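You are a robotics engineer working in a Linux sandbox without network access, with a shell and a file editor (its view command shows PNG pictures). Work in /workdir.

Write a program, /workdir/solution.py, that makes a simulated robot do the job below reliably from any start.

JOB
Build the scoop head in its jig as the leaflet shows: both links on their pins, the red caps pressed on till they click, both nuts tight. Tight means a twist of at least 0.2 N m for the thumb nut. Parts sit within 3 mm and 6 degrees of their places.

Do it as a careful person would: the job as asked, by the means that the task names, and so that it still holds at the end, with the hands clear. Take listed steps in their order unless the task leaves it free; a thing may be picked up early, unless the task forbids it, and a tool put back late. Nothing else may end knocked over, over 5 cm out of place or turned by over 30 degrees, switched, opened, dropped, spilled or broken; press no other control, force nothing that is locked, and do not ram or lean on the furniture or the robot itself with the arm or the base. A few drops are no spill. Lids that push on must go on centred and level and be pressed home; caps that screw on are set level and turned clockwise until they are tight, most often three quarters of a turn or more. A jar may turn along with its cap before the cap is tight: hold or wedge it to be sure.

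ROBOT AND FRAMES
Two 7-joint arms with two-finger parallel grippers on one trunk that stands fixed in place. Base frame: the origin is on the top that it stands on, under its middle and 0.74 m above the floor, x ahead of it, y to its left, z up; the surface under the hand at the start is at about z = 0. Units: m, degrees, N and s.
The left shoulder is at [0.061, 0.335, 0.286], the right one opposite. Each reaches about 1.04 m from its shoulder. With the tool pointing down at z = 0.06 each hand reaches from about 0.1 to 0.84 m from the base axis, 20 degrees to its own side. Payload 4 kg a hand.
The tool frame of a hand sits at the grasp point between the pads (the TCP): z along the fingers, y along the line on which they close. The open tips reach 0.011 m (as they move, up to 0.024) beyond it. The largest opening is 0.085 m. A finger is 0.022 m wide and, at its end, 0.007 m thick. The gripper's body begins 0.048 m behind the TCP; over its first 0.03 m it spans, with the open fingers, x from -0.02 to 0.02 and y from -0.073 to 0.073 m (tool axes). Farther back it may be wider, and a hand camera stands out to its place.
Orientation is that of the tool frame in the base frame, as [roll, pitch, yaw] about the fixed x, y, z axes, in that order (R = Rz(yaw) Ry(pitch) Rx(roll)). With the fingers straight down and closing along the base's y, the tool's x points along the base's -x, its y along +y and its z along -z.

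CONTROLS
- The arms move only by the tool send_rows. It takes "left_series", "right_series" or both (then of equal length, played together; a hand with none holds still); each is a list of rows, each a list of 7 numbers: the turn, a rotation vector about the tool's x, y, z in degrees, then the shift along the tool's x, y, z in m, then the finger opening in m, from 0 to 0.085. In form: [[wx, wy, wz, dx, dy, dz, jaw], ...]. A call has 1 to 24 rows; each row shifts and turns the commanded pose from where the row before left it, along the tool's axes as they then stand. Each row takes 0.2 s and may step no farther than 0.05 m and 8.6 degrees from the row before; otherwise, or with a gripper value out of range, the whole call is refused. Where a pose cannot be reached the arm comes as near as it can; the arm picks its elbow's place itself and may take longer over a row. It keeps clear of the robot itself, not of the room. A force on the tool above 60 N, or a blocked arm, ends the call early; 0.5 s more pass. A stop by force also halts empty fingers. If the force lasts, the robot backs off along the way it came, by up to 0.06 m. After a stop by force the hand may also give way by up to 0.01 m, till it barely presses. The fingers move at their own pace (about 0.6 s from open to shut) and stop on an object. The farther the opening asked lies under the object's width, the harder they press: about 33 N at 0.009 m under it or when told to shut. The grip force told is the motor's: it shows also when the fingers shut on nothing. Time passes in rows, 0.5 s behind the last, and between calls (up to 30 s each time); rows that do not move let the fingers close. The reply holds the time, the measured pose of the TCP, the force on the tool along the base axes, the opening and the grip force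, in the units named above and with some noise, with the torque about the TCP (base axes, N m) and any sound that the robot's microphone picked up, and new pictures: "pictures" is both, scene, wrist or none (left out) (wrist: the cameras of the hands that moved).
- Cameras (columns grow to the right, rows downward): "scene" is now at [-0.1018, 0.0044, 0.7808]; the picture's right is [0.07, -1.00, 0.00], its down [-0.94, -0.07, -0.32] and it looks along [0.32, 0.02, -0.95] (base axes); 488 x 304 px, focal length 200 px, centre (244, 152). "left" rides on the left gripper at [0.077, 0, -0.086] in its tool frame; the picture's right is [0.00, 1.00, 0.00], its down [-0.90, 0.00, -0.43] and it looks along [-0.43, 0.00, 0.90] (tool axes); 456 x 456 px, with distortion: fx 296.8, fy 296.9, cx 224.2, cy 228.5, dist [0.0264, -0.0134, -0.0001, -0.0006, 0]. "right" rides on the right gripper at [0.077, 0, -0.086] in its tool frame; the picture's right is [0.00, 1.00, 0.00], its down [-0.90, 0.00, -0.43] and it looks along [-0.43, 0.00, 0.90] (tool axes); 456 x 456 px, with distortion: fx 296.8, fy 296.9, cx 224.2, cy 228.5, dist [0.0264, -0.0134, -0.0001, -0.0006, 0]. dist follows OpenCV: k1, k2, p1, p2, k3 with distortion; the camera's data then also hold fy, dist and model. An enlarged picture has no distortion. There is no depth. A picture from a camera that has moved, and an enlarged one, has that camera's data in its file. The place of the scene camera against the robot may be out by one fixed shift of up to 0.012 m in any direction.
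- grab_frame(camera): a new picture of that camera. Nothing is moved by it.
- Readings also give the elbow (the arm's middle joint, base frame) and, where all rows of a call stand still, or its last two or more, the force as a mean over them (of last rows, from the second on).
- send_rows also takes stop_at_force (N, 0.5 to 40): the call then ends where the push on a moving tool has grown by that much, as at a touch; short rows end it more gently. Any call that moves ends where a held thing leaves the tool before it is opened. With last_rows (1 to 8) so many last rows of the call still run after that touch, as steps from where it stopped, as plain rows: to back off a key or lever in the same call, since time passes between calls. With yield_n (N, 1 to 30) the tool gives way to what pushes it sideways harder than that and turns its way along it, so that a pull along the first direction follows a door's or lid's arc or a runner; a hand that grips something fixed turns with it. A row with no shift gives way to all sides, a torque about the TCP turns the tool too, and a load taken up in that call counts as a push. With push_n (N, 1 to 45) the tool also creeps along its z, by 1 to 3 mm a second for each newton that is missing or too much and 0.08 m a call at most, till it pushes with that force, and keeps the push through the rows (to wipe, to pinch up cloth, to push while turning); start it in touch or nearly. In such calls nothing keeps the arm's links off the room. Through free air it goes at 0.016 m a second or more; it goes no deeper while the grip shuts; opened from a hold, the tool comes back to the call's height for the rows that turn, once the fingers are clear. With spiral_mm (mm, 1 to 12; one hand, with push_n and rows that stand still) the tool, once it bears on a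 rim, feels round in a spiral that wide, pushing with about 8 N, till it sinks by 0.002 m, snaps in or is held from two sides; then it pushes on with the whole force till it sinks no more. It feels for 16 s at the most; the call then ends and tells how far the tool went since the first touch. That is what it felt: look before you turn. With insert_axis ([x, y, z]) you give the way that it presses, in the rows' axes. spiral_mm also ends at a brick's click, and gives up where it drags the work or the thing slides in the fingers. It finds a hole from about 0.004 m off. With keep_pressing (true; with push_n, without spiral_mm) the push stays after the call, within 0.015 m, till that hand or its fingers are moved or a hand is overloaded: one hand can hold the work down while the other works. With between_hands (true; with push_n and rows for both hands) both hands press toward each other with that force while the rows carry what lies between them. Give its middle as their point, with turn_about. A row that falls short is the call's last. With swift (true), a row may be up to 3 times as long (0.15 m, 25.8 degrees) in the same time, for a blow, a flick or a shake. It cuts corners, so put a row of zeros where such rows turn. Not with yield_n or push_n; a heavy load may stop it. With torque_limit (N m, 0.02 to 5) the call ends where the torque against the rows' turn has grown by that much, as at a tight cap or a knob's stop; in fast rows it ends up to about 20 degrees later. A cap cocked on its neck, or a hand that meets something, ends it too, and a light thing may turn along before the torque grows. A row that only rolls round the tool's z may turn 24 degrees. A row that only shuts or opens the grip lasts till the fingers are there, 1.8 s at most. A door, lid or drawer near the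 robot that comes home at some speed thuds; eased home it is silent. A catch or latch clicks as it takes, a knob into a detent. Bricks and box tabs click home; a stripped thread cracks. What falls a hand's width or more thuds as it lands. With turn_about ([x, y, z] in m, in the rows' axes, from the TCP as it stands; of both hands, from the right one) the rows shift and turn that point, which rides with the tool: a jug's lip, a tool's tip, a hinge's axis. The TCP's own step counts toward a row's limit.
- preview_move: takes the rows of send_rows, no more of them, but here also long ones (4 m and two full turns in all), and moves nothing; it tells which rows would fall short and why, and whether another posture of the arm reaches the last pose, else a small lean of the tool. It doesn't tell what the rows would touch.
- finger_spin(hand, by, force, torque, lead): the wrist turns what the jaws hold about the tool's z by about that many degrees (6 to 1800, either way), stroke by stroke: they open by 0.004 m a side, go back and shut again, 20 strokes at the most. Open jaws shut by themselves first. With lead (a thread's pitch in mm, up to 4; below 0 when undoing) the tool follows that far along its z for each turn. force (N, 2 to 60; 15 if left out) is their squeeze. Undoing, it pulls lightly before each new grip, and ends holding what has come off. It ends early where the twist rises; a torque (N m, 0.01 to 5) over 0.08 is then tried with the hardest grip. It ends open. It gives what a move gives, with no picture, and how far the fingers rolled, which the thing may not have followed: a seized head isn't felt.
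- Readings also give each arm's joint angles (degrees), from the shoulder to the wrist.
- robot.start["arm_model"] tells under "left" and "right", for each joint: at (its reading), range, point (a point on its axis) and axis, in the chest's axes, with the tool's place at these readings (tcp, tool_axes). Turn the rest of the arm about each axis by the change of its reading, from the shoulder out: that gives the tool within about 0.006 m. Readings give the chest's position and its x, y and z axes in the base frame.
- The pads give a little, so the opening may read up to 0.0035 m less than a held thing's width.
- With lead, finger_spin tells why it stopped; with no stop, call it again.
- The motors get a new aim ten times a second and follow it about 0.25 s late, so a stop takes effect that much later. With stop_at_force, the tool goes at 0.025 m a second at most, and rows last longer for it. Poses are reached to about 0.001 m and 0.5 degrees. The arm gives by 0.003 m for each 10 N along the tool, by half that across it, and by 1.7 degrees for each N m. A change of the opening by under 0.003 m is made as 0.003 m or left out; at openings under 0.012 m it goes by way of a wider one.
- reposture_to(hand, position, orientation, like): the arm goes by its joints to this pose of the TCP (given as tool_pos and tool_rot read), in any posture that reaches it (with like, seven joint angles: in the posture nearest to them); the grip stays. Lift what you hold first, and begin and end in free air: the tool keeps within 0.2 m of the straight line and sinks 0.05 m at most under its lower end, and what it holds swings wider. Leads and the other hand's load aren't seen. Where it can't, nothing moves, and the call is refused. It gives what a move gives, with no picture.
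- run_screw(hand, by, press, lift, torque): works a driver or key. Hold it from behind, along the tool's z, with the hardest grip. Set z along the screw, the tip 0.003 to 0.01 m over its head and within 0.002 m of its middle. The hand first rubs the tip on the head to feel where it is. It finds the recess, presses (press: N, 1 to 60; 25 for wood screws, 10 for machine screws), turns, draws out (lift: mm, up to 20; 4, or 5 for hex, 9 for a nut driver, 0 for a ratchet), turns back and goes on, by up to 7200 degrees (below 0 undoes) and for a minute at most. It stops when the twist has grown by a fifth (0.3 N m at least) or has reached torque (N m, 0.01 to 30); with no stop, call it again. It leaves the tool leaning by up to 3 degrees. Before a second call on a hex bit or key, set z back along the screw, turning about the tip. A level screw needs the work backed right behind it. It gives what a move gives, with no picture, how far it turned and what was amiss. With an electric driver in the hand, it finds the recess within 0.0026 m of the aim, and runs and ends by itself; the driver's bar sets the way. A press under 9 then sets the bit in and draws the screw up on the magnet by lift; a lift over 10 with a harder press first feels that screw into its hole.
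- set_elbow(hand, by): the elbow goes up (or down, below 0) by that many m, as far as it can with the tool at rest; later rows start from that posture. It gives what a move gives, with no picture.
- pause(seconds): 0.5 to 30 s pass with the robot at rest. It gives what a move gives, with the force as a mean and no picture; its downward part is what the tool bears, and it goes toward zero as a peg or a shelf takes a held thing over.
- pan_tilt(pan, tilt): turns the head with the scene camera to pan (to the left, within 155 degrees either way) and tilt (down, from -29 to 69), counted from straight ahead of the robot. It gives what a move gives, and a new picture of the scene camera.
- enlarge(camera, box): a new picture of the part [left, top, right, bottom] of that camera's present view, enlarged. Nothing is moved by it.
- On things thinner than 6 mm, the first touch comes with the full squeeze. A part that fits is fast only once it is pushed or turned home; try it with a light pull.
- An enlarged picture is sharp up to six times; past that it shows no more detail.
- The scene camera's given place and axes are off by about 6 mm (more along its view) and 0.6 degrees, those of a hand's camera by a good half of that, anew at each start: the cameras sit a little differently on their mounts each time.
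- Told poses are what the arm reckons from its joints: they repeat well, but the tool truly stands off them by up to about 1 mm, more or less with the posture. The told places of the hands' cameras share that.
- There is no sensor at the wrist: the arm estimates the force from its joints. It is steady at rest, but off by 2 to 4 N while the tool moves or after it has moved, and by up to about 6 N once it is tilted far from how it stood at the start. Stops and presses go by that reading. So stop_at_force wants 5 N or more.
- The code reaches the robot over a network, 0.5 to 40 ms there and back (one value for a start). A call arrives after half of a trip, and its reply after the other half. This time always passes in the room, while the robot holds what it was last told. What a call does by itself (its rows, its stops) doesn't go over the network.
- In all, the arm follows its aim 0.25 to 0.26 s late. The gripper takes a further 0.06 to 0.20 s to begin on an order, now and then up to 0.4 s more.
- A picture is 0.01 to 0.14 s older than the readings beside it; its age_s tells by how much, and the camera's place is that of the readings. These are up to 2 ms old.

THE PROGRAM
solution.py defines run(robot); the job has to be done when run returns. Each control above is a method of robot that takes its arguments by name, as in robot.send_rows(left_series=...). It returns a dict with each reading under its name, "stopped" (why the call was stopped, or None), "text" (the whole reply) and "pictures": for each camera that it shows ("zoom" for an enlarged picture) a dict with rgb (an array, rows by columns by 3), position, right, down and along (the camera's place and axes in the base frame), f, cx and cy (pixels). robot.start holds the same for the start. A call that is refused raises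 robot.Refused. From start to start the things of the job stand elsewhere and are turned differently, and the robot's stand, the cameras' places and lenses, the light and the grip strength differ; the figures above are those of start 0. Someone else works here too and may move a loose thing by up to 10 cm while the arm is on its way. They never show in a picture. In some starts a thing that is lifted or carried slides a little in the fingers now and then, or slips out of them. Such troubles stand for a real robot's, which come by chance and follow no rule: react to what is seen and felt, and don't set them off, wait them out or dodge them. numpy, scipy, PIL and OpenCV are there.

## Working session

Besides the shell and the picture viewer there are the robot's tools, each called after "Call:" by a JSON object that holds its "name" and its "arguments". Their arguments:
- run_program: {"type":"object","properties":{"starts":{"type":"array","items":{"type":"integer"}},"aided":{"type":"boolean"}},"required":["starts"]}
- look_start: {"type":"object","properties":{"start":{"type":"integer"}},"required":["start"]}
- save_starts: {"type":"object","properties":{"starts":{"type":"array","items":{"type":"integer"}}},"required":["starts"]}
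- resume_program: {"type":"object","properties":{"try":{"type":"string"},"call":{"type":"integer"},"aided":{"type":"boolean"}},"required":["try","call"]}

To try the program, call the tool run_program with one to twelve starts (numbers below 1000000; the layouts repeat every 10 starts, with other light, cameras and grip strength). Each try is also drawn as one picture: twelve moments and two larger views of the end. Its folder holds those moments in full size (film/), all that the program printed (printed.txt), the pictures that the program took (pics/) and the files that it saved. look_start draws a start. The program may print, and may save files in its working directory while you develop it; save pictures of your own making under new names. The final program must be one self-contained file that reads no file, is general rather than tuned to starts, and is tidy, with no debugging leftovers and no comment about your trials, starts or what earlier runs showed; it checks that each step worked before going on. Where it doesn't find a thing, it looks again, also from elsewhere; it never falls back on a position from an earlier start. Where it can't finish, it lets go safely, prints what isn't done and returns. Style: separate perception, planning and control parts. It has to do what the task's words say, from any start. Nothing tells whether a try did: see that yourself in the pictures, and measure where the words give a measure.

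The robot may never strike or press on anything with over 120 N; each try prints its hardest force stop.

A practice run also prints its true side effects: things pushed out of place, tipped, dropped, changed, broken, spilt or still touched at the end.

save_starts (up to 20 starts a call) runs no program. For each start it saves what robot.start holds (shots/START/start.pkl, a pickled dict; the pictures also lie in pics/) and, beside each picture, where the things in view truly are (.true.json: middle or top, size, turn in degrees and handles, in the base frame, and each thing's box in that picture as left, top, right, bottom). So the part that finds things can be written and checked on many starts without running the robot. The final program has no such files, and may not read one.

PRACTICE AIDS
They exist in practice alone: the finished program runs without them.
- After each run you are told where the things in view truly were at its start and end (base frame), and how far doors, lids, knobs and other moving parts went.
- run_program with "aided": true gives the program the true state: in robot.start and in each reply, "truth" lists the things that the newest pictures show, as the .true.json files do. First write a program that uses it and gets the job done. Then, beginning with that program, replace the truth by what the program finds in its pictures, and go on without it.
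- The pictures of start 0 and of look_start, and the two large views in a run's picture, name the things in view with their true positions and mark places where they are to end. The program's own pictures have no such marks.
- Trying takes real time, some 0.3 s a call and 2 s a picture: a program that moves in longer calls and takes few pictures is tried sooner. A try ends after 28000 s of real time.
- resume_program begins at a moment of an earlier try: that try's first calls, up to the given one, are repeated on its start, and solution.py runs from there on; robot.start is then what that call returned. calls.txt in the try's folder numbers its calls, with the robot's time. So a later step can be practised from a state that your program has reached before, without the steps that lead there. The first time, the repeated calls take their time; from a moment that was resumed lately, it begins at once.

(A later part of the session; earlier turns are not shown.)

```bash
cd /workdir; cat src/60_control.py
```

```text
# =============================================================================
# Control
# =============================================================================

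class Trouble(Exception):
    """Something went wrong that another try may put right."""


class GiveUp(Exception):
    """The job cannot be finished."""


def camera_pose(picture):
    pose = shift(*1000 * np.asarray(picture["position"]))
    u, _, vt = np.linalg.svd(np.array([picture["right"], picture["down"], picture["along"]]).T)
    pose[:3, :3] = u @ vt
    return pose


class Hand:
    """One arm with its gripper and its camera."""

    AIM_STEP, AIM_TURN = 1.09, 0.5      # the arm takes its aims in steps of this size

    def __init__(self, rig, name):
        self.rig, self.name = rig, name
        start = rig.robot.start
        foot, shoulder = 1000 * (np.array(start["arm_model"][name]["point"][:2]) + start["chest position"])
        self.model = ArmModel(name, (*foot[:2], shoulder[2]))
        self.read(start)
        picture = start["pictures"][name]
        self.told_mount = self.mount = inv(self.tool) @ camera_pose(picture)
        self.lens = picture["f"], np.array([picture["cx"], picture["cy"]]), len(picture["rgb"])
        self.table_colour = None
        self.opening = WIDEST_OPENING
        self.held = None        # a Thing with its pose in the tool frame
        self.hold = None        # the way in which it was taken
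        self.calibrated = False
        self.waiting = False    # whether it stands out of the other's way

    def read(self, reply):
        value = lambda key: np.array(reply[f"{self.name}_{key}"], float)
        self.tool = shift(*1000 * value("tool_pos"))
        self.tool[:3, :3] = Rotation.from_euler("xyz", value("tool_rot"), degrees=True).as_matrix()
        self.joints, self.elbow = value("joint angles"), 1000 * value("elbow")
        self.force, self.torque, self.width = value("force"), value("torque"), 1000 * float(value("width"))

    @property
    def outline(self):
        """The hand and its load as balls in the tool frame."""
        balls = hand_balls(min(self.width, WIDEST_OPENING))
        return np.r_[balls, carry_balls(self.held.pose, self.held.shape.balls)] if self.held else balls

    @property
    def envelope(self):
        """The outline, with the fingers also where they are about to go."""
        return self.outline if self.held else np.r_[self.outline, finger_balls(self.opening)]

    @property
    def load(self):
        return Thing(self.held.shape, self.tool @ self.held.pose)

    @property
    def body(self):
        return np.r_[self.model.column, self.model.body(self.tool, self.outline, self.elbow)]

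    # ---- moving ----

    def send(self, steps, **options):
        """Plays steps (shift, turn) in the tool's axes. Returns the reply to the last call."""
        rows = [[*map(float, step[3:]), *(float(mm) / 1000 for mm in step[:3]), self.opening / 1000]
                for step in steps]
        for first in range(0, len(rows), 24):
            reply = self.rig.call("send_rows", **{f"{self.name}_series": rows[first:first + 24]}, **options)
            if reply["stopped"]:
                break
        return reply

    def follow(self, poses, **options):
        return self.send([to_step(inv(a) @ b) for a, b in zip([self.tool] + poses, poses)], **options)

    def line(self, goal, stride=25.0, **options):
        step = to_step(inv(self.tool) @ goal)
        count = math.ceil(max(np.linalg.norm(step[:3]), 5.5 * np.linalg.norm(step[3:]), 0.01) / stride)
        return self.follow([self.tool @ from_step(step * (i + 1) / count) for i in range(count)], **options)

    def error_to(self, goal):
        """The shift and the turn, about the base's axes, that are left to the goal."""
        return np.r_[goal[:3, 3] - self.tool[:3, 3], to_step(goal @ inv(self.tool))[3:]]

    def align(self, goal):
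        """Comes as close to a pose nearby as the arm's steps allow."""
        self.line(goal, 10)
        steps = np.repeat([self.AIM_STEP, self.AIM_TURN], 3)
        for _ in range(3):
            error = self.error_to(goal)
            error = np.round(error / steps) * steps * (abs(error) > 0.6 * steps)
            if not error.any():
                break
            self.line(shift(*self.tool[:3, 3] + error[:3]) @ from_step([0, 0, 0, *error[3:]])
                      @ shift(*-self.tool[:3, 3]) @ self.tool)

    def lower(self, by, force, stride=5.0):
        """Goes straight down until it meets that force. Returns whether it did."""
        return bool(self.line(raised(self.tool, -by), stride, stop_at_force=force)["stopped"])

    def feel(self, way, force):
        """Slides along a short way, given in the base frame, while pushing lightly down."""
        step = np.r_[way @ self.tool[:3, :3] / 2, 0, 0, 0]
        return self.send([step, step], push_n=force)

    def rise(self, level=SAFE_LEVEL, gently=0.0):
        if gently:
            self.line(raised(self.tool, gently), 4)
        goal = lifted(self.tool, self.outline, level)
        if goal[2, 3] > self.tool[2, 3] + 1:
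            self.line(goal, 20)

    def set_opening(self, opening):
        self.opening = float(np.clip(opening, 0, WIDEST_OPENING))
        return self.send([np.zeros(6)])

    def take(self, shape, hold, grasp):
        """Shuts the fingers on a part; `grasp` is where the tool would stand for exactly that hold."""
        opening = self.opening
        self.set_opening(0)
        if abs(self.width - hold.width + 1) > 3:
            self.set_opening(opening)
            raise Trouble(f"the fingers did not get the {shape.name}")
        x, _, z = (inv(self.tool) @ grasp)[:3, 3]
        self.held, self.hold = Thing(shape, shift(x, 0, z) @ inv(hold.pose)), hold

    def release(self, play):
        """Opens the fingers that much wider than the part."""
        self.set_opening(self.hold.width + play)
        self.held = None

    def spin(self, torque):
        """Turns a nut clockwise for a while and lets go. Returns the twist that it met, or 0."""
        reply = self.rig.call("finger_spin", hand=self.name, by=1800, force=15, torque=torque, lead=NUT_PITCH)
        self.held, self.opening = None, self.width
        reason = reply["stopped"] or ""
        slipping = re.search(r"about ([\d.]+) N m", reason)
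        return torque if "rose to the torque" in reason else float(slipping[1]) if slipping else 0.0

    def tidy_posture(self, room):
        """Brings the elbow back on top, which the plans count on, if there is room for that."""
        posture = self.model.posture(self.tool)
        if posture is None or (math.dist(self.elbow, self.model.frames(posture)[0]) < 75 and not (
                (abs(self.joints) > 135) & (abs(self.joints) > abs(posture) + 8))[::2].any()):
            return True
        hand = self.outline
        least = min(0.0, room.clearance(self.tool, hand, self.elbow) - 3)
        for joints in np.linspace(self.joints, posture, 9)[1:-1]:
            elbow, tool = self.model.frames(joints)
            if room.clearance(tool, hand, elbow) < least or room.low_clearance(tool, hand) < 10:
                return False
        try:
            self.rig.call("reposture_to", hand=self.name, position=(self.tool[:3, 3] / 1000).tolist(),
                          orientation=Rotation.from_matrix(self.tool[:3, :3]).as_euler("xyz", degrees=True).tolist(),
                          like=posture.tolist())
        except Trouble:
            return False
        return True

    def fly(self, route, room):
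        """Follows a route through the air and checks that it got there."""
        for leg in route:
            for part in np.array_split(np.arange(len(leg)), math.ceil(len(leg) / 14)):
                goal = leg[part[-1]]
                reply = self.follow([leg[i] for i in part])
                self.check_load()
                error = self.error_to(goal)
                if reply["stopped"] or np.linalg.norm(error[:3]) > 8 or np.linalg.norm(error[3:]) > 3:
                    raise Trouble(f"the {self.name} arm fell short on its way")
                self.tidy_posture(room)

    def check_load(self):
        if self.held and self.width < 1.5:
            lost, self.held = self.held, None
            raise Trouble(f"the {lost.shape.name} slipped out")
        if self.held and abs(self.width - self.hold.width + 1) > 4:
            self.hold = replace(self.hold, width=self.width + 1)
            raise Trouble(f"the {self.held.shape.name} shifted in the fingers")

    # ---- looking ----

    def picture(self, target=None, half_size=0.0):
        """A view of that much round a target, or of all that the camera sees."""
        focal, centre, size = self.lens
        half, middle = size // 2, np.array([size // 2] * 2)
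        if target is not None:
            seen = carry(inv(self.tool @ self.mount), target)
            half = int(np.clip(focal * half_size / seen[2], size / 12, size / 2))
            middle = np.clip(centre + focal * seen[:2] / seen[2], half, size - half).astype(int)
        box = [int(edge) for edge in (*middle - half, *middle + half)]
        picture = self.rig.robot.enlarge(camera=self.name, box=box)["pictures"]["zoom"]
        self.tool[:3, :3] = (camera_pose(picture) @ inv(self.told_mount))[:3, :3]
        if target is None:
            self.table_colour = table_colour(picture["rgb"])
        opening = self.hold.width + 0.5 if self.held else min(self.width, WIDEST_OPENING)
        own = carry_balls(self.tool, hand_balls(opening) + (0, 0, 0, 1))
        others = np.r_[MAST, self.model.column, self.rig.other(self).body] + (0, 0, 0, 3)
        return View(picture["rgb"], self.tool @ self.mount, picture["f"],
                    (picture["cx"] - 0.5, picture["cy"] - 0.5), self.table_colour, np.r_[own, others])


class Rig:
    """The robot: its two hands and its head camera."""

    def __init__(self, robot):
        self.robot = robot
        self.hands = [Hand(self, "left"), Hand(self, "right")]
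        self.sounds = []
        self.head_offset = np.zeros(3)

    def other(self, hand):
        return self.hands[hand is self.hands[0]]

    def call(self, control, **arguments):
        try:
            reply = getattr(self.robot, control)(**arguments)
        except self.robot.Refused as refusal:
            raise Trouble(f"{control} was refused: {refusal}") from refusal
        for hand in self.hands:
            hand.read(reply)
        self.sounds += [line for line in reply["text"].splitlines() if line.startswith("heard")]
        return reply

    def heard_click(self):
        return any("snap" in sound or "click" in sound for sound in self.sounds)

    def overview(self):
        """The head camera's view, put together from enlarged tiles."""
        height, width = self.robot.start["pictures"]["scene"]["rgb"].shape[:2]
        w, h = width // 4, height // 4
        tiles = [[self.robot.enlarge(camera="scene", box=[w * i, h * j, w * i + w, h * j + h])["pictures"]["zoom"]
                  for i in range(4)] for j in range(4)]
        rgb = np.vstack([np.hstack([tile["rgb"] for tile in row]) for row in tiles])
        first = tiles[0][0]
        balls = np.concatenate([MAST] + [hand.body for hand in self.hands]) + (0, 0, 0, 8)
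        return View(rgb, shift(*self.head_offset) @ camera_pose(first), first["f"],
                    (first["cx"] - 0.5, first["cy"] - 0.5), table_colour(rgb), balls)
```

```bash
cd /workdir; cat src/70_job.py
```

```text
# =============================================================================
# The job
# =============================================================================

@dataclass
class Step:
    """One part of the leaflet's order. Poses and heights are in the jig's frame."""
    name: str
    shape: Shape
    seat: object                # gives the part's pose from the parts fitted so far
    entry: float                # the top of what it goes over
    finish: object              # what brings it home and lets go, once it is over its pins
    short: tuple = (0, 0, 0)    # where it is lowered to, counted from its seat
    rests: bool = True          # whether it bears on something there


TIGHT, TIGHTENING = 0.3, 0.4    # N m, with a margin for the wrist's reckoning
FEELING_PATH = np.r_[[(0, 1.3), (0, 0), (0, -1.4), (1.3, 0), (-1.3, 0)], circle(0, 0, 2.5, 6)[:, ::-1],
                     circle(0, 0, 3.6, 8)[:, ::-1]]


def jaw_pin(fitted, side):
    return carry(fitted[JAWS[side].name].pose, (JAW_PIN[0], side * JAW_PIN[1], 0))[:2]


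def link_seat(fitted, side):
    """Between the slider's pin and the jaw's, true to the jaw's, which it meets first."""
    front, back = jaw_pin(fitted, side), carry(fitted["slider"].pose, (0, side * SLIDER_PIN_Y, 0))[:2]
    along = (front - back) / math.dist(front, back)
    return flat(*front - along * LINK_SPAN / 2, LINK_LEVEL, math.degrees(math.atan2(along[1], along[0])))


def leaflet_steps():
    sides, studs = {"left": 1, "right": -1}.items(), dict(zip(("front", "back"), STUD_XS)).items()
    pin_top = PLATE_TOP + JAW_PIN_TOP
    return [
        Step("left jaw", JAWS[1], lambda _: flat(0, PIVOT_Y, PLATE_TOP, 0.6), PIVOT_TOP, Job.let_go),
        Step("right jaw", JAWS[-1], lambda _: flat(0, -PIVOT_Y, PLATE_TOP, -0.6), PIVOT_TOP, Job.press_down,
             (0, 0, 7.5), rests=False),
        *(Step(f"{name} bush", BUSH, lambda _, x=x: shift(x, 0, BLOCK_TOP), STUD_TOP, Job.let_go)
          for name, x in studs),
        Step("slider", SLIDER, lambda _: shift(SLIDER_X, 0, BLOCK_TOP), STUD_TOP, Job.push_forward, (-4, 0, 0)),
        *(Step(f"{name} link", LINK, lambda fitted, s=side: link_seat(fitted, s), pin_top, Job.let_go)
          for name, side in sides),
        *(Step(f"{name} cap", CAP, lambda fitted, s=side: shift(*jaw_pin(fitted, s), CAP_LEVEL), pin_top,
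               Job.snap_on, (0, 0, 1)) for name, side in sides),
        Step("cover", COVER, lambda _: shift(z=COVER_LEVEL), STUD_TOP, Job.let_go),
        *(Step(f"{name} nut", NUT, lambda _, x=x: shift(x, 0, NUT_LEVEL), STUD_TOP, Job.screw_down, (0, 0, 5.2))
          for name, x in studs)]


class Worker:
    """Moves the hands about the table, looks for things and carries them."""

    def __init__(self, robot):
        self.rig = Rig(robot)
        view = self.rig.overview()
        self.scene = Scene(view)
        self.scene.update(view)
        self.margin = WIDE_MARGIN

    # ---- getting about ----

    def room(self, hand, leave_out=(), as_if_alone=False):
        other = self.rig.other(hand)
        return Room(hand.model, self.scene, other.model.column if as_if_alone else other.body, self.margin, leave_out)

    def route(self, hand, goal, as_if_alone=False, thorough=True):
        room = self.room(hand, as_if_alone=as_if_alone)
        return find_route(room, hand.tool, goal, hand.envelope, 35 if hand.held else 45, thorough)

    def go_over(self, hand, pose, sight=np.empty((0, 4))):
        """Takes a hand through the air to a pose, or as near above it as is safe.

        The other arm makes way if it has to, also for the way down from there and for a line of sight.
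        """
        other, goal = self.rig.other(hand), lifted(pose, hand.envelope)
        if hand.model.posture(pose) is None or hand.model.posture(goal) is None:
            raise Trouble(f"the {hand.name} arm does not reach that far")
        bulk = hand.envelope[::6] + (0, 0, 0, 10)
        needed = np.r_[hand.model.body(pose, bulk), sight]
        in_the_way = ball_gap(needed, other.body[len(other.model.column):]) < 10
        hand.tidy_posture(self.room(hand))
        route = None if in_the_way else self.route(hand, goal, thorough=False)
        if route is None and (route := self.route(hand, goal, as_if_alone=True)) is not None:
            sweep = np.concatenate([needed] + [hand.model.body(stop, bulk) for leg in route for stop in leg[::-2]])
            if not self.make_way(other, sweep):
                route = self.route(hand, goal) if not in_the_way or self.make_way(other, needed) else None
        if route is None:
            raise Trouble(f"no way was found for the {hand.name} arm")
        hand.waiting = False
        hand.fly(route, self.room(hand))

    def make_way(self, hand, sweep):
        """Takes an arm out of the way of some balls. Returns whether it could."""
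        hand.tidy_posture(self.room(hand))
        poses = waiting_poses(self.room(hand), hand.tool, hand.envelope, sweep,
                              (self.scene.jig or self.scene.table).pose)
        for thorough, pose in itertools.product((False, True), poses[:5]):
            route = self.route(hand, pose, thorough=thorough)
            if route is not None:
                hand.waiting = True
                hand.fly(route, self.room(hand))
                return True
        return False

    # ---- looking ----

    def look(self, hand, thing, attitude, distance=225.0):
        """A wide view of a thing, from about that attitude."""
        points = carry(thing.pose, thing.shape.marks[::5])
        candidates = sorted([shift(*-attitude[:3, 3]) @ attitude, *attitudes(30, (0, 20, 40))],
                            key=lambda other: angle_between(attitude, other) + 180 - lean_of(other))
        for as_if_alone, choice in ((False, candidates[:10]), (True, candidates), (False, candidates[10:])):
            room = self.room(hand, as_if_alone=as_if_alone)
            for pose in itertools.islice(viewpoints(room, hand.mount, hand.outline, points, distance, choice), 3):
                with suppress(Trouble):
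                    self.go_over(hand, pose, beads((pose @ hand.mount)[:3, 3], thing.centre, 20))
                    return hand.picture()
        raise Trouble(f"the {hand.name} hand found no place from which to see the {thing.shape.name}")

    def calibrate(self, hand):
        """Learns how the hand's camera sits, from several views of the jig."""
        scene, sightings = self.scene, []
        points = carry(scene.jig.pose, at_height(rectangle(-130, 70, -40, 40), 20))
        poses = list(viewpoints(self.room(hand, as_if_alone=True), hand.mount, hand_balls(WIDEST_OPENING), points, 270,
                                attitudes(30, (0, 20, 35)), 10))
        hand.opening = WIDEST_OPENING
        for pose in sorted(spread_out(poses, 4), key=lambda pose: hand.model.to_polar(pose)[5]):
            with suppress(Trouble):
                self.go_over(hand, pose, beads((pose @ hand.mount)[:3, 3], scene.jig.centre, 40))
                fit = scene.sight_jig(hand.picture(), [fit.pose for _, fit in sightings[-1:]])
                if fit.support > 0.6:
                    sightings.append((hand.tool.copy(), fit))
        result = calibrate(hand.mount, sightings) if len(sightings) > 1 else None
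        if result is None:
            scene.jig = scene.jig if sightings else None
            raise Trouble(f"the {hand.name} camera did not find the jig")
        before = scene.jig.centre
        hand.mount, scene.jig.pose = result
        hand.calibrated = True
        if not self.rig.head_offset.any():
            self.rig.head_offset = (scene.jig.centre - before) * (1, 1, 0)
            scene.correct(self.rig.head_offset)

    def look_over(self, found):
        """Looks at the parts of the table that do not count as seen, until `found()`."""
        scene = self.scene
        hidden = solids_of(scene.assembly()[:1] + [scene.leaflet] * bool(scene.leaflet))
        scene.seen |= hidden.distance(scene.cells + (0, 0, 5)) < 10
        while not found() and not scene.seen.all():
            cells = np.flatnonzero(~scene.seen)
            options = [(hand, *search_view(self.room(hand, as_if_alone=True), hand.mount, hand.outline,
                                           scene.cells[cells])) for hand in self.rig.hands]
            hand, pose, seen = max(options, key=lambda option: option[2].sum())
            if seen.sum() < 3:
                break
            scene.seen[cells[seen]] = True
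            with suppress(Trouble):
                self.go_over(hand, pose, beads((pose @ hand.mount)[:3, 3], scene.cells[cells[seen]].mean(0), 50))
                scene.update(hand.picture())

    def search(self, shape):
        """Finds a thing of this kind: where none has looked yet, where the table is not bare, or anywhere."""
        scene = self.scene

        def found():
            return scene.jig if shape is JIG else scene.of_kind(shape)

        self.look_over(found)
        if not found():
            scene.update(self.rig.overview())
            scene.seen &= scene.bare
            self.look_over(found)
        if not found():
            scene.decoys.clear()
            scene.seen[:] = False
            self.look_over(found)
        if not found():
            raise GiveUp(f"the {shape.name} is nowhere to be seen")
        return found()

    def look_at_part(self, hand, plan):
        """Finds the plan's part again from close by. Returns it, and the views that show how it lies."""
        scene, part, views = self.scene, plan.part, []
        for side in (0, 50, -50, 100):
            scene.update(self.look(hand, part, turn(2, side) @ plan.grasp))
            before, part = part, scene.nearest(part.shape, part.centre, 150) or part
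            moved = math.dist(part.centre, before.centre)
            if moved < 50:
                views = [hand.picture(part.centre, part.shape.radius + 14)] + views * int(moved < 8)
                if not scene.measure_loose(views, part):
                    views = []
                elif len(views) > 1 or lean_of(part.pose) < 3:
                    return part, views
        scene.dismiss(part)
        raise Trouble(f"the {part.shape.name} is not where it seemed to be")

    def look_at_load(self, hand):
        """Measures how the part lies in the fingers. Returns the view, and whether it showed the part."""
        held = hand.held
        view = hand.picture(hand.load.centre, held.shape.radius + 14)
        fit = fit_held(view, held, hand.tool)
        shown = fit.support > 0.66
        if shown:
            held.pose = inv(hand.tool) @ fit.pose
        return view, shown

    # ---- choosing ----

    def plans(self, parts, seat, favourite):
        """Hands with plans to get one of these parts to the seat, then to better places; the best first."""
        hands, shape = self.rig.hands, parts[0].shape
        hand_of = {hand.model: hand for hand in hands}

        def effort(plan):
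            hand = hand_of[plan.arm]
            spins = [hand.model.to_polar(pose)[5] for pose in (hand.tool, plan.grasp, plan.delivery)]
            return (abs(np.diff(spins)).sum() / 20 + apart(plan.grasp, shift(*hand.model.shoulder)) / 60
                    + 8 * hand.waiting + 8 * (not hand.calibrated) - 30 * (hand is favourite) - plan.merit)

        rooms = {part: [self.room(hand, [part], True) for hand in hands] for part in parts}
        if seat is None:
            handy = [list(holds(shape, [shape.grip], [0]))] * len(hands)
        else:
            ways = [seatings(self.room(hand, parts, True), shape, self.scene.jig.pose @ seat) for hand in hands]
            handy = [sorted((hold for hold, _ in way), key=lambda hold: hold.cost) for way in ways]
            direct = [plan for part in parts for room, way in zip(rooms[part], ways)
                      for plan in direct_plans(room, part, way)]
            for plan in sorted(direct, key=effort)[:4]:
                yield hand_of[plan.arm], plan
        for part in sorted(parts, key=lambda part: part.toppled):
            for plan in sorted(staging_plans(rooms[part], self.scene, part, handy), key=effort):
                yield hand_of[plan.arm], plan

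    def choose(self, parts, seat, favourite=None):
        """The best plan that can be carried out; the margins are narrowed only if there is none."""
        for self.margin in (WIDE_MARGIN, NARROW_MARGIN):
            for hand, plan in itertools.islice(self.plans(parts, seat, favourite), 16):
                if can_carry(self.room(hand, [plan.part], True), plan):
                    return hand, plan
        raise Trouble(f"no way was found to take the {parts[0].shape.name}")

    # ---- handling ----

    def pick(self, hand, plan, views):
        scene, part, shape, planned = self.scene, plan.part, plan.part.shape, plan.grasp
        over = carry(part.pose, shape.corners)[:, 2].max() + 10 - lowest(planned, finger_balls(plan.opening))
        hand.opening = plan.opening
        self.go_over(hand, planned)
        hand.line(raised(planned, over), 20)
        view = hand.picture(part.centre, shape.radius + 12)
        if not (scene.measure_loose([view], part) and scene.measure_loose([view] + views, part)
                and math.dist(plan.grasp[:3, 3], planned[:3, 3]) < 9 and angle_between(plan.grasp, planned) < 12):
            raise Trouble(f"the {shape.name} does not lie as it did")
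        hand.align(raised(plan.grasp, over))
        if hand.lower(hand.tool[2, 3] - plan.grasp[2, 3], 8):
            raise Trouble(f"the fingers met something at the {shape.name}")
        hand.take(shape, plan.hold, plan.grasp)
        scene.loose.remove(part)
        for pose, stride in zip(way_up(self.room(hand), hand.tool, hand.outline) or [raised(hand.tool, 8)], (4, 10, 20)):
            hand.line(pose, stride)
        hand.rise()
        hand.check_load()

    def put_down(self, hand, pose):
        """Sets the held part on the table, after a look whether the place is still free."""
        held = hand.held
        self.go_over(hand, pose @ inv(held.pose))
        view = hand.picture()
        self.look_at_load(hand)
        view.blank_out(hand.load, 4)
        self.scene.update(view)
        goal = pose @ inv(held.pose)
        if self.room(hand).low_clearance(goal, hand.outline) < 3:
            raise Trouble(f"the place for the {held.shape.name} is taken")
        hand.line(raised(goal, 25), 20)
        if hand.lower(17, 8):
            raise Trouble(f"the {held.shape.name} met something on its way down")
        hand.lower(11, 6, 1.5)
        self.scene.loose.append(Thing(held.shape, pose))
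        hand.release(8)
        hand.rise(gently=16)

    def lay_aside(self, hand):
        """Puts the held part down at some free place."""
        room, load = self.room(hand, as_if_alone=True), hand.load
        goals = (goal for place in free_poses(self.scene, load, load.centre)
                 for ease, goal in placings(room, load.shape, place, hand.hold, 8, 4)[:1] if ease > 5)
        for goal in itertools.islice(goals, 0, 40, 8):
            with suppress(Trouble):
                self.put_down(hand, goal)
            if not hand.held:
                return
            hand.rise()

    def fetch(self, shape, seat):
        """Gets a part of this kind into a hand that can seat it. Returns the hand and its plan.

        What lies on top of the part is moved first.
        """
        scene = self.scene
        for _ in range(8):
            parts = self.search(shape)
            bare = [part for part in parts if not scene.riders(part)]
            parts, goal = (bare, seat) if bare else (scene.riders(parts[0])[:1], None)
            hand, plan = self.choose(parts, goal)
            if not hand.calibrated:
                self.calibrate(hand)
            part, views = self.look_at_part(hand, plan)
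            if scene.riders(part):
                continue
            taker, plan = self.choose([part], goal, hand)
            if taker is hand:
                self.pick(hand, plan, views)
                if plan.direct:
                    return hand, plan
                self.put_down(hand, plan.goal)
        raise Trouble(f"the {shape.name} could not be brought to the jig")


class Job(Worker):
    """The steps of the leaflet."""

    def __init__(self, robot):
        super().__init__(robot)
        self.last_hold = None       # the hand that put the last part in, and where it let go

    # ---- getting a part over its pins ----

    def landing(self, step, spin=0.0):
        """The pose in the jig that a part is lowered to; a round part may be turned as is handy."""
        return shift(*step.short) @ step.seat(self.scene.fitted) @ turn(2, 0 if step.shape.symmetry else spin)

    def aim(self, hand, step, spin):
        """Looks at the jig and the held part. Returns the tool's pose with the part lowered."""
        scene, held = self.scene, hand.held
        landing = self.landing(step, spin)
        aside = shift(y=14 * np.sign(landing[1, 3]) * (step.shape is LINK))
        self.go_over(hand, scene.jig.pose @ landing @ aside @ inv(held.pose))
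        wide = hand.picture()
        close, shown = self.look_at_load(hand)
        if not shown or abs(to_step(hand.hold.pose @ held.pose)[3:]).max() > 10:
            raise Trouble(f"the {held.shape.name} lies askew in the fingers")
        if not scene.measure_jig([wide, close], hand.load.solids):
            hand.calibrated = False
            raise Trouble("the jig is not where it was")
        if step.shape in (LINK, CAP):
            scene.measure_linkage([wide, close], hand.load.solids)
        return scene.jig.pose @ self.landing(step, spin) @ inv(held.pose)

    def slide_on(self, hand, step, goal):
        """Lowers the part over its pins, feeling for them where it catches. Returns whether it is down."""
        def height():
            return hand.tool[2, 3] - goal[2, 3]

        hand.lower(height() + 3 * step.rests, 8, 3)
        for way in np.diff(FEELING_PATH, axis=0, prepend=0):
            before = height()
            if before < 2:
                break
            hand.feel(self.scene.jig.pose[:3, :2] @ way, 6)
            if 2 < height() < before - 1.5:
                hand.lower(height() + 3 * step.rests, 12, 3)
        hand.check_load()
        return height() < 2

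    def insert(self, hand, step, spin):
        for _ in range(3):
            goal = self.aim(hand, step, spin)
            hand.line(lifted(goal, hand.outline), 20)
            hand.align(raised(goal, step.entry - self.landing(step)[2, 3] + 3))
            if self.slide_on(hand, step, goal):
                return
            hand.rise(gently=6)
        raise Trouble(f"the {step.name} did not go on")

    # ---- bringing it home ----

    def press(self, hand, step, force):
        """Pushes on a part with the fingertips, one on each side of any pin. Returns its height above its seat."""
        opening = 0.0 if step.shape in (CAP, LINK) else 9.0
        hand.set_opening(opening)
        top = (self.scene.jig.pose @ step.seat(self.scene.fitted))[2, 3] + step.shape.grip.top + tip_reach(opening)
        hand.lower(hand.tool[2, 3] - top + 1 + force / 4, force, 3)
        return hand.tool[2, 3] - top

    def let_go(self, hand, step):
        hand.release(6)

    def push_forward(self, hand, step):
        """Moves the slider along its slots until it stops against the bushes."""
        jig = self.scene.jig.pose
        hand.line(raised(hand.tool, 1))
        hand.line(jig @ shift(9) @ inv(jig) @ hand.tool, 1.5, stop_at_force=7)
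        hand.release(6)

    def press_down(self, hand, step):
        """Lets go of a jaw that leaves the fingers no room, and pushes it the rest of the way."""
        hand.release(3)
        hand.line(raised(hand.tool, step.shape.grip.depth + 4), 5)
        self.press(hand, step, 10)

    def snap_on(self, hand, step):
        """Presses a cap until it is heard to click."""
        for _ in range(3):
            if not self.rig.heard_click():
                hand.lower(5, 12, 1.5)
        hand.release(6)

    def screw_down(self, hand, step):
        """Turns a nut down its stud until it is tight."""
        hand.line(raised(hand.tool, 1))
        if not any(hand.spin(TIGHTENING) >= TIGHT for _ in range(8)):
            raise GiveUp(f"the {step.name} did not get tight")

    def put_in(self, hand, step, spin):
        self.rig.sounds.clear()
        self.insert(hand, step, spin)
        self.last_hold = hand, hand.tool.copy()
        step.finish(self, hand, step)
        self.scene.fitted[step.name] = Thing(step.shape, step.seat(self.scene.fitted))
        hand.rise(gently=16)

    # ---- checking it ----

    def seen_in_place(self, hand, step):
        scene = self.scene
        seat, attitude = step.seat(scene.fitted), hand.tool
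        for side in (0, 50, -50):
            with suppress(Trouble):
                view = self.look(hand, Thing(step.shape, scene.jig.pose @ seat), turn(2, side) @ attitude, 170)
                scene.measure_jig([view])
                scene.measure_linkage([view])
                fit = scene.measure_fitted([view], step.name, firmness(1, 1, 1, 0.3, 0.3, 1))
                if fit.support > 0.55 and apart(fit.pose, seat) < 2.5 and abs(fit.pose[2, 3] - seat[2, 3]) < 2:
                    return True
        return False

    def check(self, step):
        """Makes sure by sight, or else by a push, that a part is home. If it is not, it counts as loose again."""
        scene, (hand, pose) = self.scene, self.last_hold
        if (step.shape is not CAP or self.rig.heard_click()) and self.seen_in_place(hand, step):
            return
        self.go_over(hand, pose)
        height = self.press(hand, step, 30 if step.shape is CAP else 12)
        hand.rise(gently=8)
        if abs(height) > 2:
            part = scene.fitted.pop(step.name)
            if height > 0:
                scene.loose.append(Thing(part.shape, raised(scene.jig.pose @ part.pose, height)))
            raise Trouble(f"the {step.name} is not in its place")

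    # ---- the whole job ----

    def do(self, step):
        self.search(JIG)
        if any(hand.held for hand in self.rig.hands):
            raise Trouble("a hand is not free")
        if step.name not in self.scene.fitted:
            hand, plan = self.fetch(step.shape, self.landing(step))
            self.put_in(hand, step, yaw_of(inv(self.scene.jig.pose) @ plan.goal))
        self.check(step)

    def recover(self):
        """Brings the hands up into free air, with nothing in them."""
        for hand in self.rig.hands:
            with suppress(Trouble):
                hand.rise(gently=8 * (lowest(hand.tool, hand.outline) < SAFE_LEVEL - 5))
                if hand.held:
                    self.lay_aside(hand)

    def stand_back(self):
        """Takes both arms away from the middle of the table, so that neither is in the other's way."""
        for hand in self.rig.hands:
            with suppress(Trouble):
                self.make_way(hand, beads((100, 0, 300), (600, 0, 300), 120))

    def persist(self, step):
        """Tries a step until it has worked."""
        for attempt in range(10):
            try:
                self.margin = WIDE_MARGIN if attempt < 4 else NARROW_MARGIN
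                return self.do(step)
            except Trouble as trouble:
                print(f"{step.name}: {trouble}")
                self.recover()
                if attempt % 3 == 2:
                    self.stand_back()
        raise GiveUp(f"the {step.name} could not be put in")

    def run(self):
        steps = leaflet_steps()
        try:
            while steps:
                self.persist(steps[0])
                steps.pop(0)
            print("The scoop head is built.")
        except Exception as reason:
            print(f"Stopped: {reason}. Not done: {', '.join(step.name for step in steps)}.")
            self.recover()
        for hand in self.rig.hands:
            with suppress(Trouble):
                hand.rise(180)


def run(robot):
    Job(robot).run()
```

```bash
cd /workdir; wc -l dev/*.py | tail -50; cat dev/off.py; cat dev/dry.py; ls runs | tail -15
```

```text
    44 dev/_e.py
     8 dev/_t.py
    56 dev/base.py
     8 dev/build.py
     6 dev/cfg.py
    15 dev/colstat.py
    14 dev/dbg.py
   149 dev/dry.py
     6 dev/ed.py
    25 dev/fp.py
     9 dev/fp2.py
   142 dev/hook.py
    25 dev/m_jig.py
     7 dev/m_jig2.py
    37 dev/m_parts.py
    43 dev/m_parts2.py
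   116 dev/meas.py
    16 dev/mont.py
    63 dev/off.py
  2350 dev/sol.py
    24 dev/t1.py
    20 dev/t_plan.py
    16 dev/t_scene.py
    20 dev/top.py
    16 dev/tri.py
    17 dev/x1.py
  3252 total
"""offline helpers"""
import pickle,sys,time,numpy as np,cv2
sys.path.insert(0,'/workdir/dev')
from sol import *
np.set_printoptions(precision=1,suppress=True,linewidth=200,legacy='1.25')
def tool_of(r,h):
    T=shift(*np.array(r[h+'_tool_pos'])*1000);T[:3,:3]=Rotation.from_euler('xyz',r[h+'_tool_rot'],degrees=True).as_matrix();return T
def cam_of(p):
    T=shift(*np.array(p['position'])*1000);U,_,V=np.linalg.svd(np.array([p['right'],p['down'],p['along']]).T);T[:3,:3]=U@V;return T
ARMS={h:ArmModel(h,(60,y,286)) for h,y in(('left',330),('right',-330))}
def robot_balls(st):
    b=[MAST]
    for h,a in ARMS.items():
        T=tool_of(st,h);b+=[a.column,a.limb_balls(T,np.array(st[h+'_elbow'])*1000),carry_balls(T,hand_balls(st[h+'_width']*1000))]
    return np.concatenate(b)
def mosaic(s):
    st,t=pickle.load(open(f'/workdir/runs/011_start{s}/tiles.pkl','rb'))
    im=np.vstack([np.hstack([z['rgb'] for z in t[4*r:4*r+4]]) for r in range(4)])
    return st,View(im,cam_of(t[0]),t[0]['f'],(t[0]['cx']-.5,t[0]['cy']-.5),table_colour(im),robot_balls(st)+(0,0,0,8))
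PAL=[(BLUE,(60,90,140)),(NEUTRAL,(130,130,130)),(WOOD,(170,130,80)),(PALE,(230,230,230)),(DARK,(20,20,20)),(GREEN,(0,200,0)),(ORANGE,(255,120,0)),(RED,(255,0,0)),(YELLOW,(255,255,0)),(BLOCKED,(90,0,90))]
def flagpic(v):
    o=np.zeros(v.rgb.shape,np.uint8);o[:]=(0,255,255)
    for f,c in PAL:o[v.flags&f>0]=c
    return o
def draw(v,things,im=None,k=1,col=(255,0,255),label=True):
    if im is None:
        im=cv2.resize(v.rgb,None,fx=k,fy=k,interpolation=cv2.INTER_CUBIC);im=(255*(im/255.)**.7).astype(np.uint8)
    for t in things:
        eye=carry(inv(t.pose),v.eye);e=t.shape.edges_from(eye);e=e[~t.shape.solids.grown(-.15).hide(eye,e[:,:3])]
        for u in v.project(carry(t.pose,e[:,:3])):
            if abs(u).max()<4000: cv2.circle(im,(int(((u[0]+.5)*k-.5)*16),int(((u[1]+.5)*k-.5)*16)),16,col,-1,cv2.LINE_AA,4)
        u=v.project(t.centre)*k
        if label and abs(u).max()<4000: cv2.putText(im,t.shape.name,(int(u[0])+12,int(u[1])-12),0,.5,(255,255,0),1)
    return im
def sheet(ims,out='/workdir/pics/a.png',c=2,w=None):
    ims=[cv2.resize(i,(w,int(w*i.shape[0]/i.shape[1])),interpolation=cv2.INTER_AREA) if w else i for i in ims]
    H=max(i.shape[0] for i in ims);W=max(i.shape[1] for i in ims)
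    ims=[np.pad(i,((0,H-i.shape[0]),(0,W-i.shape[1]),(0,0))) for i in ims]
    while len(ims)%c: ims.append(ims[0]*0)
    cv2.imwrite(out,np.vstack([np.hstack(ims[i:i+c]) for i in range(0,len(ims),c)])[...,::-1])
import sol,glob,os
SH={s.name:s for s in [JIG,BOARD,LEAFLET,*PARTS_LIST]}
def load(path):
    class U(pickle.Unpickler):
        def persistent_load(s,p): return SH[p[1]] if p[0]=='shape' else None if p[0]=='robot' else getattr(sol,p[1])
    return U(open(path,'rb')).load()
def rundir(r): return sorted(glob.glob(f'/workdir/runs/{r}*'))[0]
def view(r,n):
    d=load(f'{rundir(r)}/st/{n:04d}_view.pkl');return View(d['rgb'],d['pose'],d['focal'],d['centre'],d['table'],d['robot_balls'])
def desc(p): return f'({p[0,3]:.1f},{p[1,3]:.1f},{p[2,3]:.1f} yaw {yaw_of(p):.1f} lean {lean_of(p):.1f})'
def crop(v,p,half,size=400,gamma=.7):
    p=np.array(p,float);u=v.project(p);s=v.scale(p)*half;k=size/2/s
    im=cv2.warpAffine(v.rgb,np.array([[k,0,size/2-u[0]*k],[0,k,size/2-u[1]*k]]),(size,size),flags=cv2.INTER_CUBIC)
    return (255*(im/255.)**gamma).astype(np.uint8)
def views_of(r): return [int(os.path.basename(f)[:4]) for f in sorted(glob.glob(rundir(r)+'/st/*_view.pkl'))]
def seen_in(r,p,first=0,last=9999,least=0):
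    out=[]
    for n in views_of(r):
        if first<=n<=last:
            v=view(r,n);p=np.array(p,float)
            if v.contains(v.project(p),15) and v.scale(p)>least and not balls_hide(v.robot_balls,v.eye,p[None])[0]: out.append((n,v))
    return out
def tag(im,t): return cv2.putText(np.ascontiguousarray(im),str(t),(4,16),0,.55,(0,255,0),1)
"""dry run of the job's planning, with true poses in place of pictures"""
import os; os.environ['OMP_NUM_THREADS']='1'; os.environ['OPENBLAS_NUM_THREADS']='1'
from off import *
from top import top
import sol,copy,traceback,types
def base_scenes():
    f='/workdir/dev/dry_scenes.pkl'
    if not os.path.exists(f):
        out={}
        for s in range(10):
            st,v=mosaic(10+s);sc=Scene(v);sc.update(v)
            st={k:x for k,x in st.items()}; st['pictures']={k:{**p,'rgb':np.zeros((456,1))} for k,p in st['pictures'].items()}
            out[s]=(st,sc.table.pose,sc.table.half,sc.leaflet.pose,sc.jig.pose,[(t.shape.name,t.pose) for t in sc.loose],v.pose)
        pickle.dump(out,open(f,'wb'))
    return pickle.load(open(f,'rb'))
B=base_scenes()
class TooLong(BaseException): pass
class World:
    def __init__(w,i,j,seed):
        w.rng=rng=np.random.default_rng(seed); w.start,tp,half,lp,jp,_,w.head=copy.deepcopy(B[i])
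        w.table=Table(tp,half);w.leaflet=Thing(LEAFLET,lp);w.jig=Thing(JIG,jp)
        things=[Thing(SH[n],jp@inv(B[j][4])@p) for n,p in B[j][5]]
        w.things=[]
        for t in sorted(things,key=lambda t:-t.shape.radius):
            if i==j or (t.pose[2,3]<5 and w.ok(t)): w.things.append(t)
            elif t.pose[2,3]>5 and any(o.shape in(BOARD,COVER) and o.solids.distance([(*t.centre[:2],4)])[0]<0 for o in w.things): w.things.append(t)
        for sh,n in PARTS_LIST.items():
            while sum(t.shape is sh for t in w.things)<n:
                r,a=rng.uniform(150,480),rng.uniform(0,360)
                t=Thing(sh,flat(*carry(jp@turn(2,a),(r,0,0))[:2],0,rng.uniform(0,360)))
                if w.ok(t): w.things.append(t)
        if seed>=100:
            for t in w.things:
                if not t.shape.symmetry and rng.random()<.3 and t.pose[2,3]<5: t.pose=shift(*t.pose[:2,3])@tipped(t.shape,turn(2,rng.uniform(0,360))@turn(1,180 if t.shape is NUT else 90))
        w.want=0;w.time=0;w.calls=0;w.events=[]
    def ok(w,t):
        p=carry(t.pose,t.shape.corners)*(1,1,0)+(0,0,4)
        p=np.r_[p,carry(t.pose,t.shape.marks)*(1,1,0)+(0,0,4)]
        if w.table.inset(p).min()<30: return False
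        if solids_of([w.jig,w.leaflet]+[o for o in w.things if o is not t]).distance(p).min()<22: return False
        return ball_gap(np.c_[p,np.zeros(len(p))],np.r_[[(0,0,0,112),(60,330,0,77),(60,-330,0,77)]])>0
def install(w,verbose):
    def hread(s,r):
        if hasattr(s,'tool'): return
        _read(s,r)
    def send(s,steps,**o):
        for st in steps:
            s.tool=s.tool@from_step(st); w.time+=.2
            if s.model.slack(s.tool)<-6: w.events.append(f'unreachable {s.name} {desc(s.tool)} {s.model.slack(s.tool):.0f}')
        w.time+=.6;w.calls+=1
        if w.time>1100: raise TooLong
        q=s.model.posture(s.tool)
        if q is not None: s.joints=q;s.elbow=s.model.frames(q)[0]
        ball=np.r_[s.model.limb_balls(s.tool,s.elbow)[2:],carry_balls(s.tool,s.outline)]
        g=min(ball_gap(ball,s.rig.other(s).body),ball_gap(ball,MAST),(w.leaflet.solids.distance(ball[:,:3])-ball[:,3]).min())
        if g<0: w.events.append(f'collision {s.name} {desc(s.tool)} {g:.0f}')
        if s.opening==0 and (w.want or getattr(s,'got',None)):
            if not getattr(s,'got',None):
                t=min((t for t in w.things if t.shape.grip),key=lambda t:t.solids.distance([carry(s.tool,(0,0,22))])[0])
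                s.got=(t,inv(s.tool)@t.pose);w.things.remove(t);s.width=w.want
        else:
            if getattr(s,'got',None):
                t,rel=s.got;s.got=None;t.pose=s.tool@rel
                if carry(t.pose,t.shape.corners)[:,2].min()<12: t.pose=tipped(t.shape,t.pose) if lean_of(t.pose)>8 else flat(*t.pose[:2,3],0,yaw_of(t.pose))
                if t.centre[2]<35 and w.jig.solids.distance([t.centre*(1,1,0)+(0,0,5)])[0]>0: w.things.append(t)
            s.width=s.opening
        return {'stopped':None}
    def fview(eye,pose,balls,test):
        v=types.SimpleNamespace(eye=eye,pose=pose,blank_out=lambda *a:None)
        v.shows=lambda P:test(P)&~balls_hide(balls,eye,P)&~w.leaflet.solids.hide(eye,P); return v
    def picture(s,target=None,half=0):
        cam=s.tool@s.mount
        def test(P):
            x=carry(inv(cam),P);return (abs(x[:,:2]).max(1)<.76*x[:,2])&(x[:,2]<600)
        return fview(cam[:3,3],cam,np.r_[MAST,s.model.column,s.rig.other(s).body,carry_balls(s.tool,finger_balls(s.width))],test)
    def overview(s): return fview(w.head[:3,3],w.head,np.concatenate([MAST[:-3][MAST[:-3,2]<700]]+[h.body for h in s.hands]),lambda P:np.ones(len(P),bool))
    def sinit(s,v):
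        s.table,s.leaflet,s.jig,s.loose,s.fitted,s.decoys=w.table,w.leaflet,Thing(JIG,w.jig.pose.copy()),[],{},[]
        s.cells=s.table.grid(20);s.seen,s.bare=np.zeros((2,len(s.cells)),bool)
    def update(s,v):
        vis=lambda t:v.shows(carry(t.pose,t.shape.marks)).mean()
        found=[Thing(t.shape,t.pose.copy()) for t in w.things if vis(t)>.6]
        s.loose=[t for t in s.loose if vis(t)<.95 and not any(f.shape is t.shape and math.dist(f.centre,t.centre)<25+t.shape.radius/2 for f in found)]+found
        placed=[p.shape for p in s.fitted.values()]
        for sh,n in {**PARTS_LIST,BOARD:2}.items():
            for st in s.of_kind(sh)[::-1][n-placed.count(sh):]: s.loose.remove(st)
        shown=v.shows(s.cells);s.seen|=shown&np.all([v.shows(s.cells+(*d,10)) for d in circle(0,0,22,4)],0)
        s.bare[shown]=solids_of(w.things+[w.jig,w.leaflet]).distance(s.cells[shown]+(0,0,3))>9
    def look_at_part(s,hand,plan):
        if w.rng.random()<w.pmove:
            t=min(w.things,key=lambda t:math.dist(t.centre,plan.part.centre));old=t.pose
            if t.pose[2,3]<5 and not (t.shape is COVER and any(3<o.pose[2,3]<12 for o in w.things)):
                t.pose=shift(*w.rng.uniform(-70,70,2))@old@turn(2,w.rng.uniform(-20,20))
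                if not w.ok(t): t.pose=old
        return _lap(s,hand,plan)
    H=sol.Hand;H.read=hread;H.send=send;H.picture=picture;H.tidy_posture=lambda s,r:True
    H.spin=lambda s,t:(s.release(12),t)[1]
    sol.Rig.overview=overview;sol.Rig.heard_click=lambda s:True
    sol.Scene.__init__=sinit;sol.Scene.update=update
    sol.fit_edges=lambda v,sh,g,*a:Fit(g,np.eye(6),1.0)
    def fl(v,p,o):
        t=min((t for t in w.things if t.shape is p.shape),key=lambda t:math.dist(t.centre,p.centre),default=None)
        return Fit(t.pose.copy(),np.eye(6),1.0) if t and math.dist(t.centre,p.centre)<12 else Fit(p.pose,np.eye(6),0)
    sol.fit_loose=fl
    def take(s,shape,hold,grasp):
        w.want=hold.width-1
        try: _take(s,shape,hold,grasp)
        finally: w.want=0
    H.take=take
    sol.search_colours=lambda *a:w.jig.pose;sol.colour_match=lambda *a:(1,1);sol.calibrate=lambda m,s:(m,w.jig.pose.copy())
    H.lower=lambda s,by,f,stride=5:(s.line(raised(s.tool,-by),stride),False)[1]
    sol.Worker.look_at_part=look_at_part
    def choose(s,*a,**k):
        r=_choose(s,*a,**k);h,p=r
        if verbose: print(f'   {w.time:.0f}s choose {h.name} {p.part.shape.name} {desc(p.part.pose)} grasp {desc(p.grasp)} merit {p.merit:.0f} direct {p.direct}')
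        w.staged+=.5*(not p.direct);w.narrow+=s.margin<10;return r
    sol.Worker.choose=choose
    for n in ('verify',):
        if hasattr(sol.Job,n): setattr(sol.Job,n,lambda *a:True)
_take=sol.Hand.take;_read=sol.Hand.read;_lap=sol.Worker.look_at_part;_choose=sol.Worker.choose
_do=sol.Job.do
def do(s,step):
    try: return _do(s,step)
    except (Trouble,GiveUp): raise
    except Exception: sol.print(traceback.format_exc()[-700:]); raise
sol.Job.do=do
def dry(i,j,seed=0,verbose=False,pmove=.2):
    w=World(i,j,seed);w.pmove=pmove;w.staged=w.narrow=0;install(w,verbose);out=[]
    sol.print=lambda *a:(out.append(' '.join(map(str,a))),verbose and print('>>',*a))
    t=time.process_time();job=sol.Job(types.SimpleNamespace(start=w.start))
    try: job.run()
    except TooLong: out.append('Stopped: too long at '+str(len(job.scene.fitted)))
    except Exception: out.append(traceback.format_exc()[-600:])
    ok=out[-1].startswith('The scoop')
    msgs=[m for k,m in enumerate(out[:-1]) if 'not where' not in m and m not in out[:k]]
    print(i,j,seed,'OK ' if ok else 'FAIL',f'sim {w.time:.0f} cpu {time.process_time()-t:.0f} staged {w.staged} narrow {w.narrow}',msgs[:4] or '',w.events[:2] or '','' if ok else [m for m in out if m.startswith(('Stopped','Traceback'))][0][-400:].split('Not done')[0],flush=True)
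    return w,job,ok
def _d(a): return dry(*a)[2]
if __name__=='__main__':
    from multiprocessing import Pool
    a=sys.argv[1:]
    if a[0]=='same': L=[(i,i,int(a[1])) for i in range(10)]
    elif a[0]=='mix':
        r=np.random.default_rng(int(a[1]));L=[(k%10,int(r.integers(10)),int(a[1])) for k in range(int(a[2]))]
    else:
        w,job,ok=dry(*map(int,a),verbose=True)
        sheet([top(job.scene,[(h.model,h.tool) for h in job.rig.hands],k=.55,extra=w.things)],c=1);sys.exit()
    with Pool(2) as p: R=p.map(_d,L,1)
    print(sum(R),'of',len(R))
024_start35
024_start36
024_start37
024_start38
024_start39
025_start40
025_start41
025_start42
025_start43
025_start44
025_start45
025_start46
025_start47
025_start48
025_start49
```

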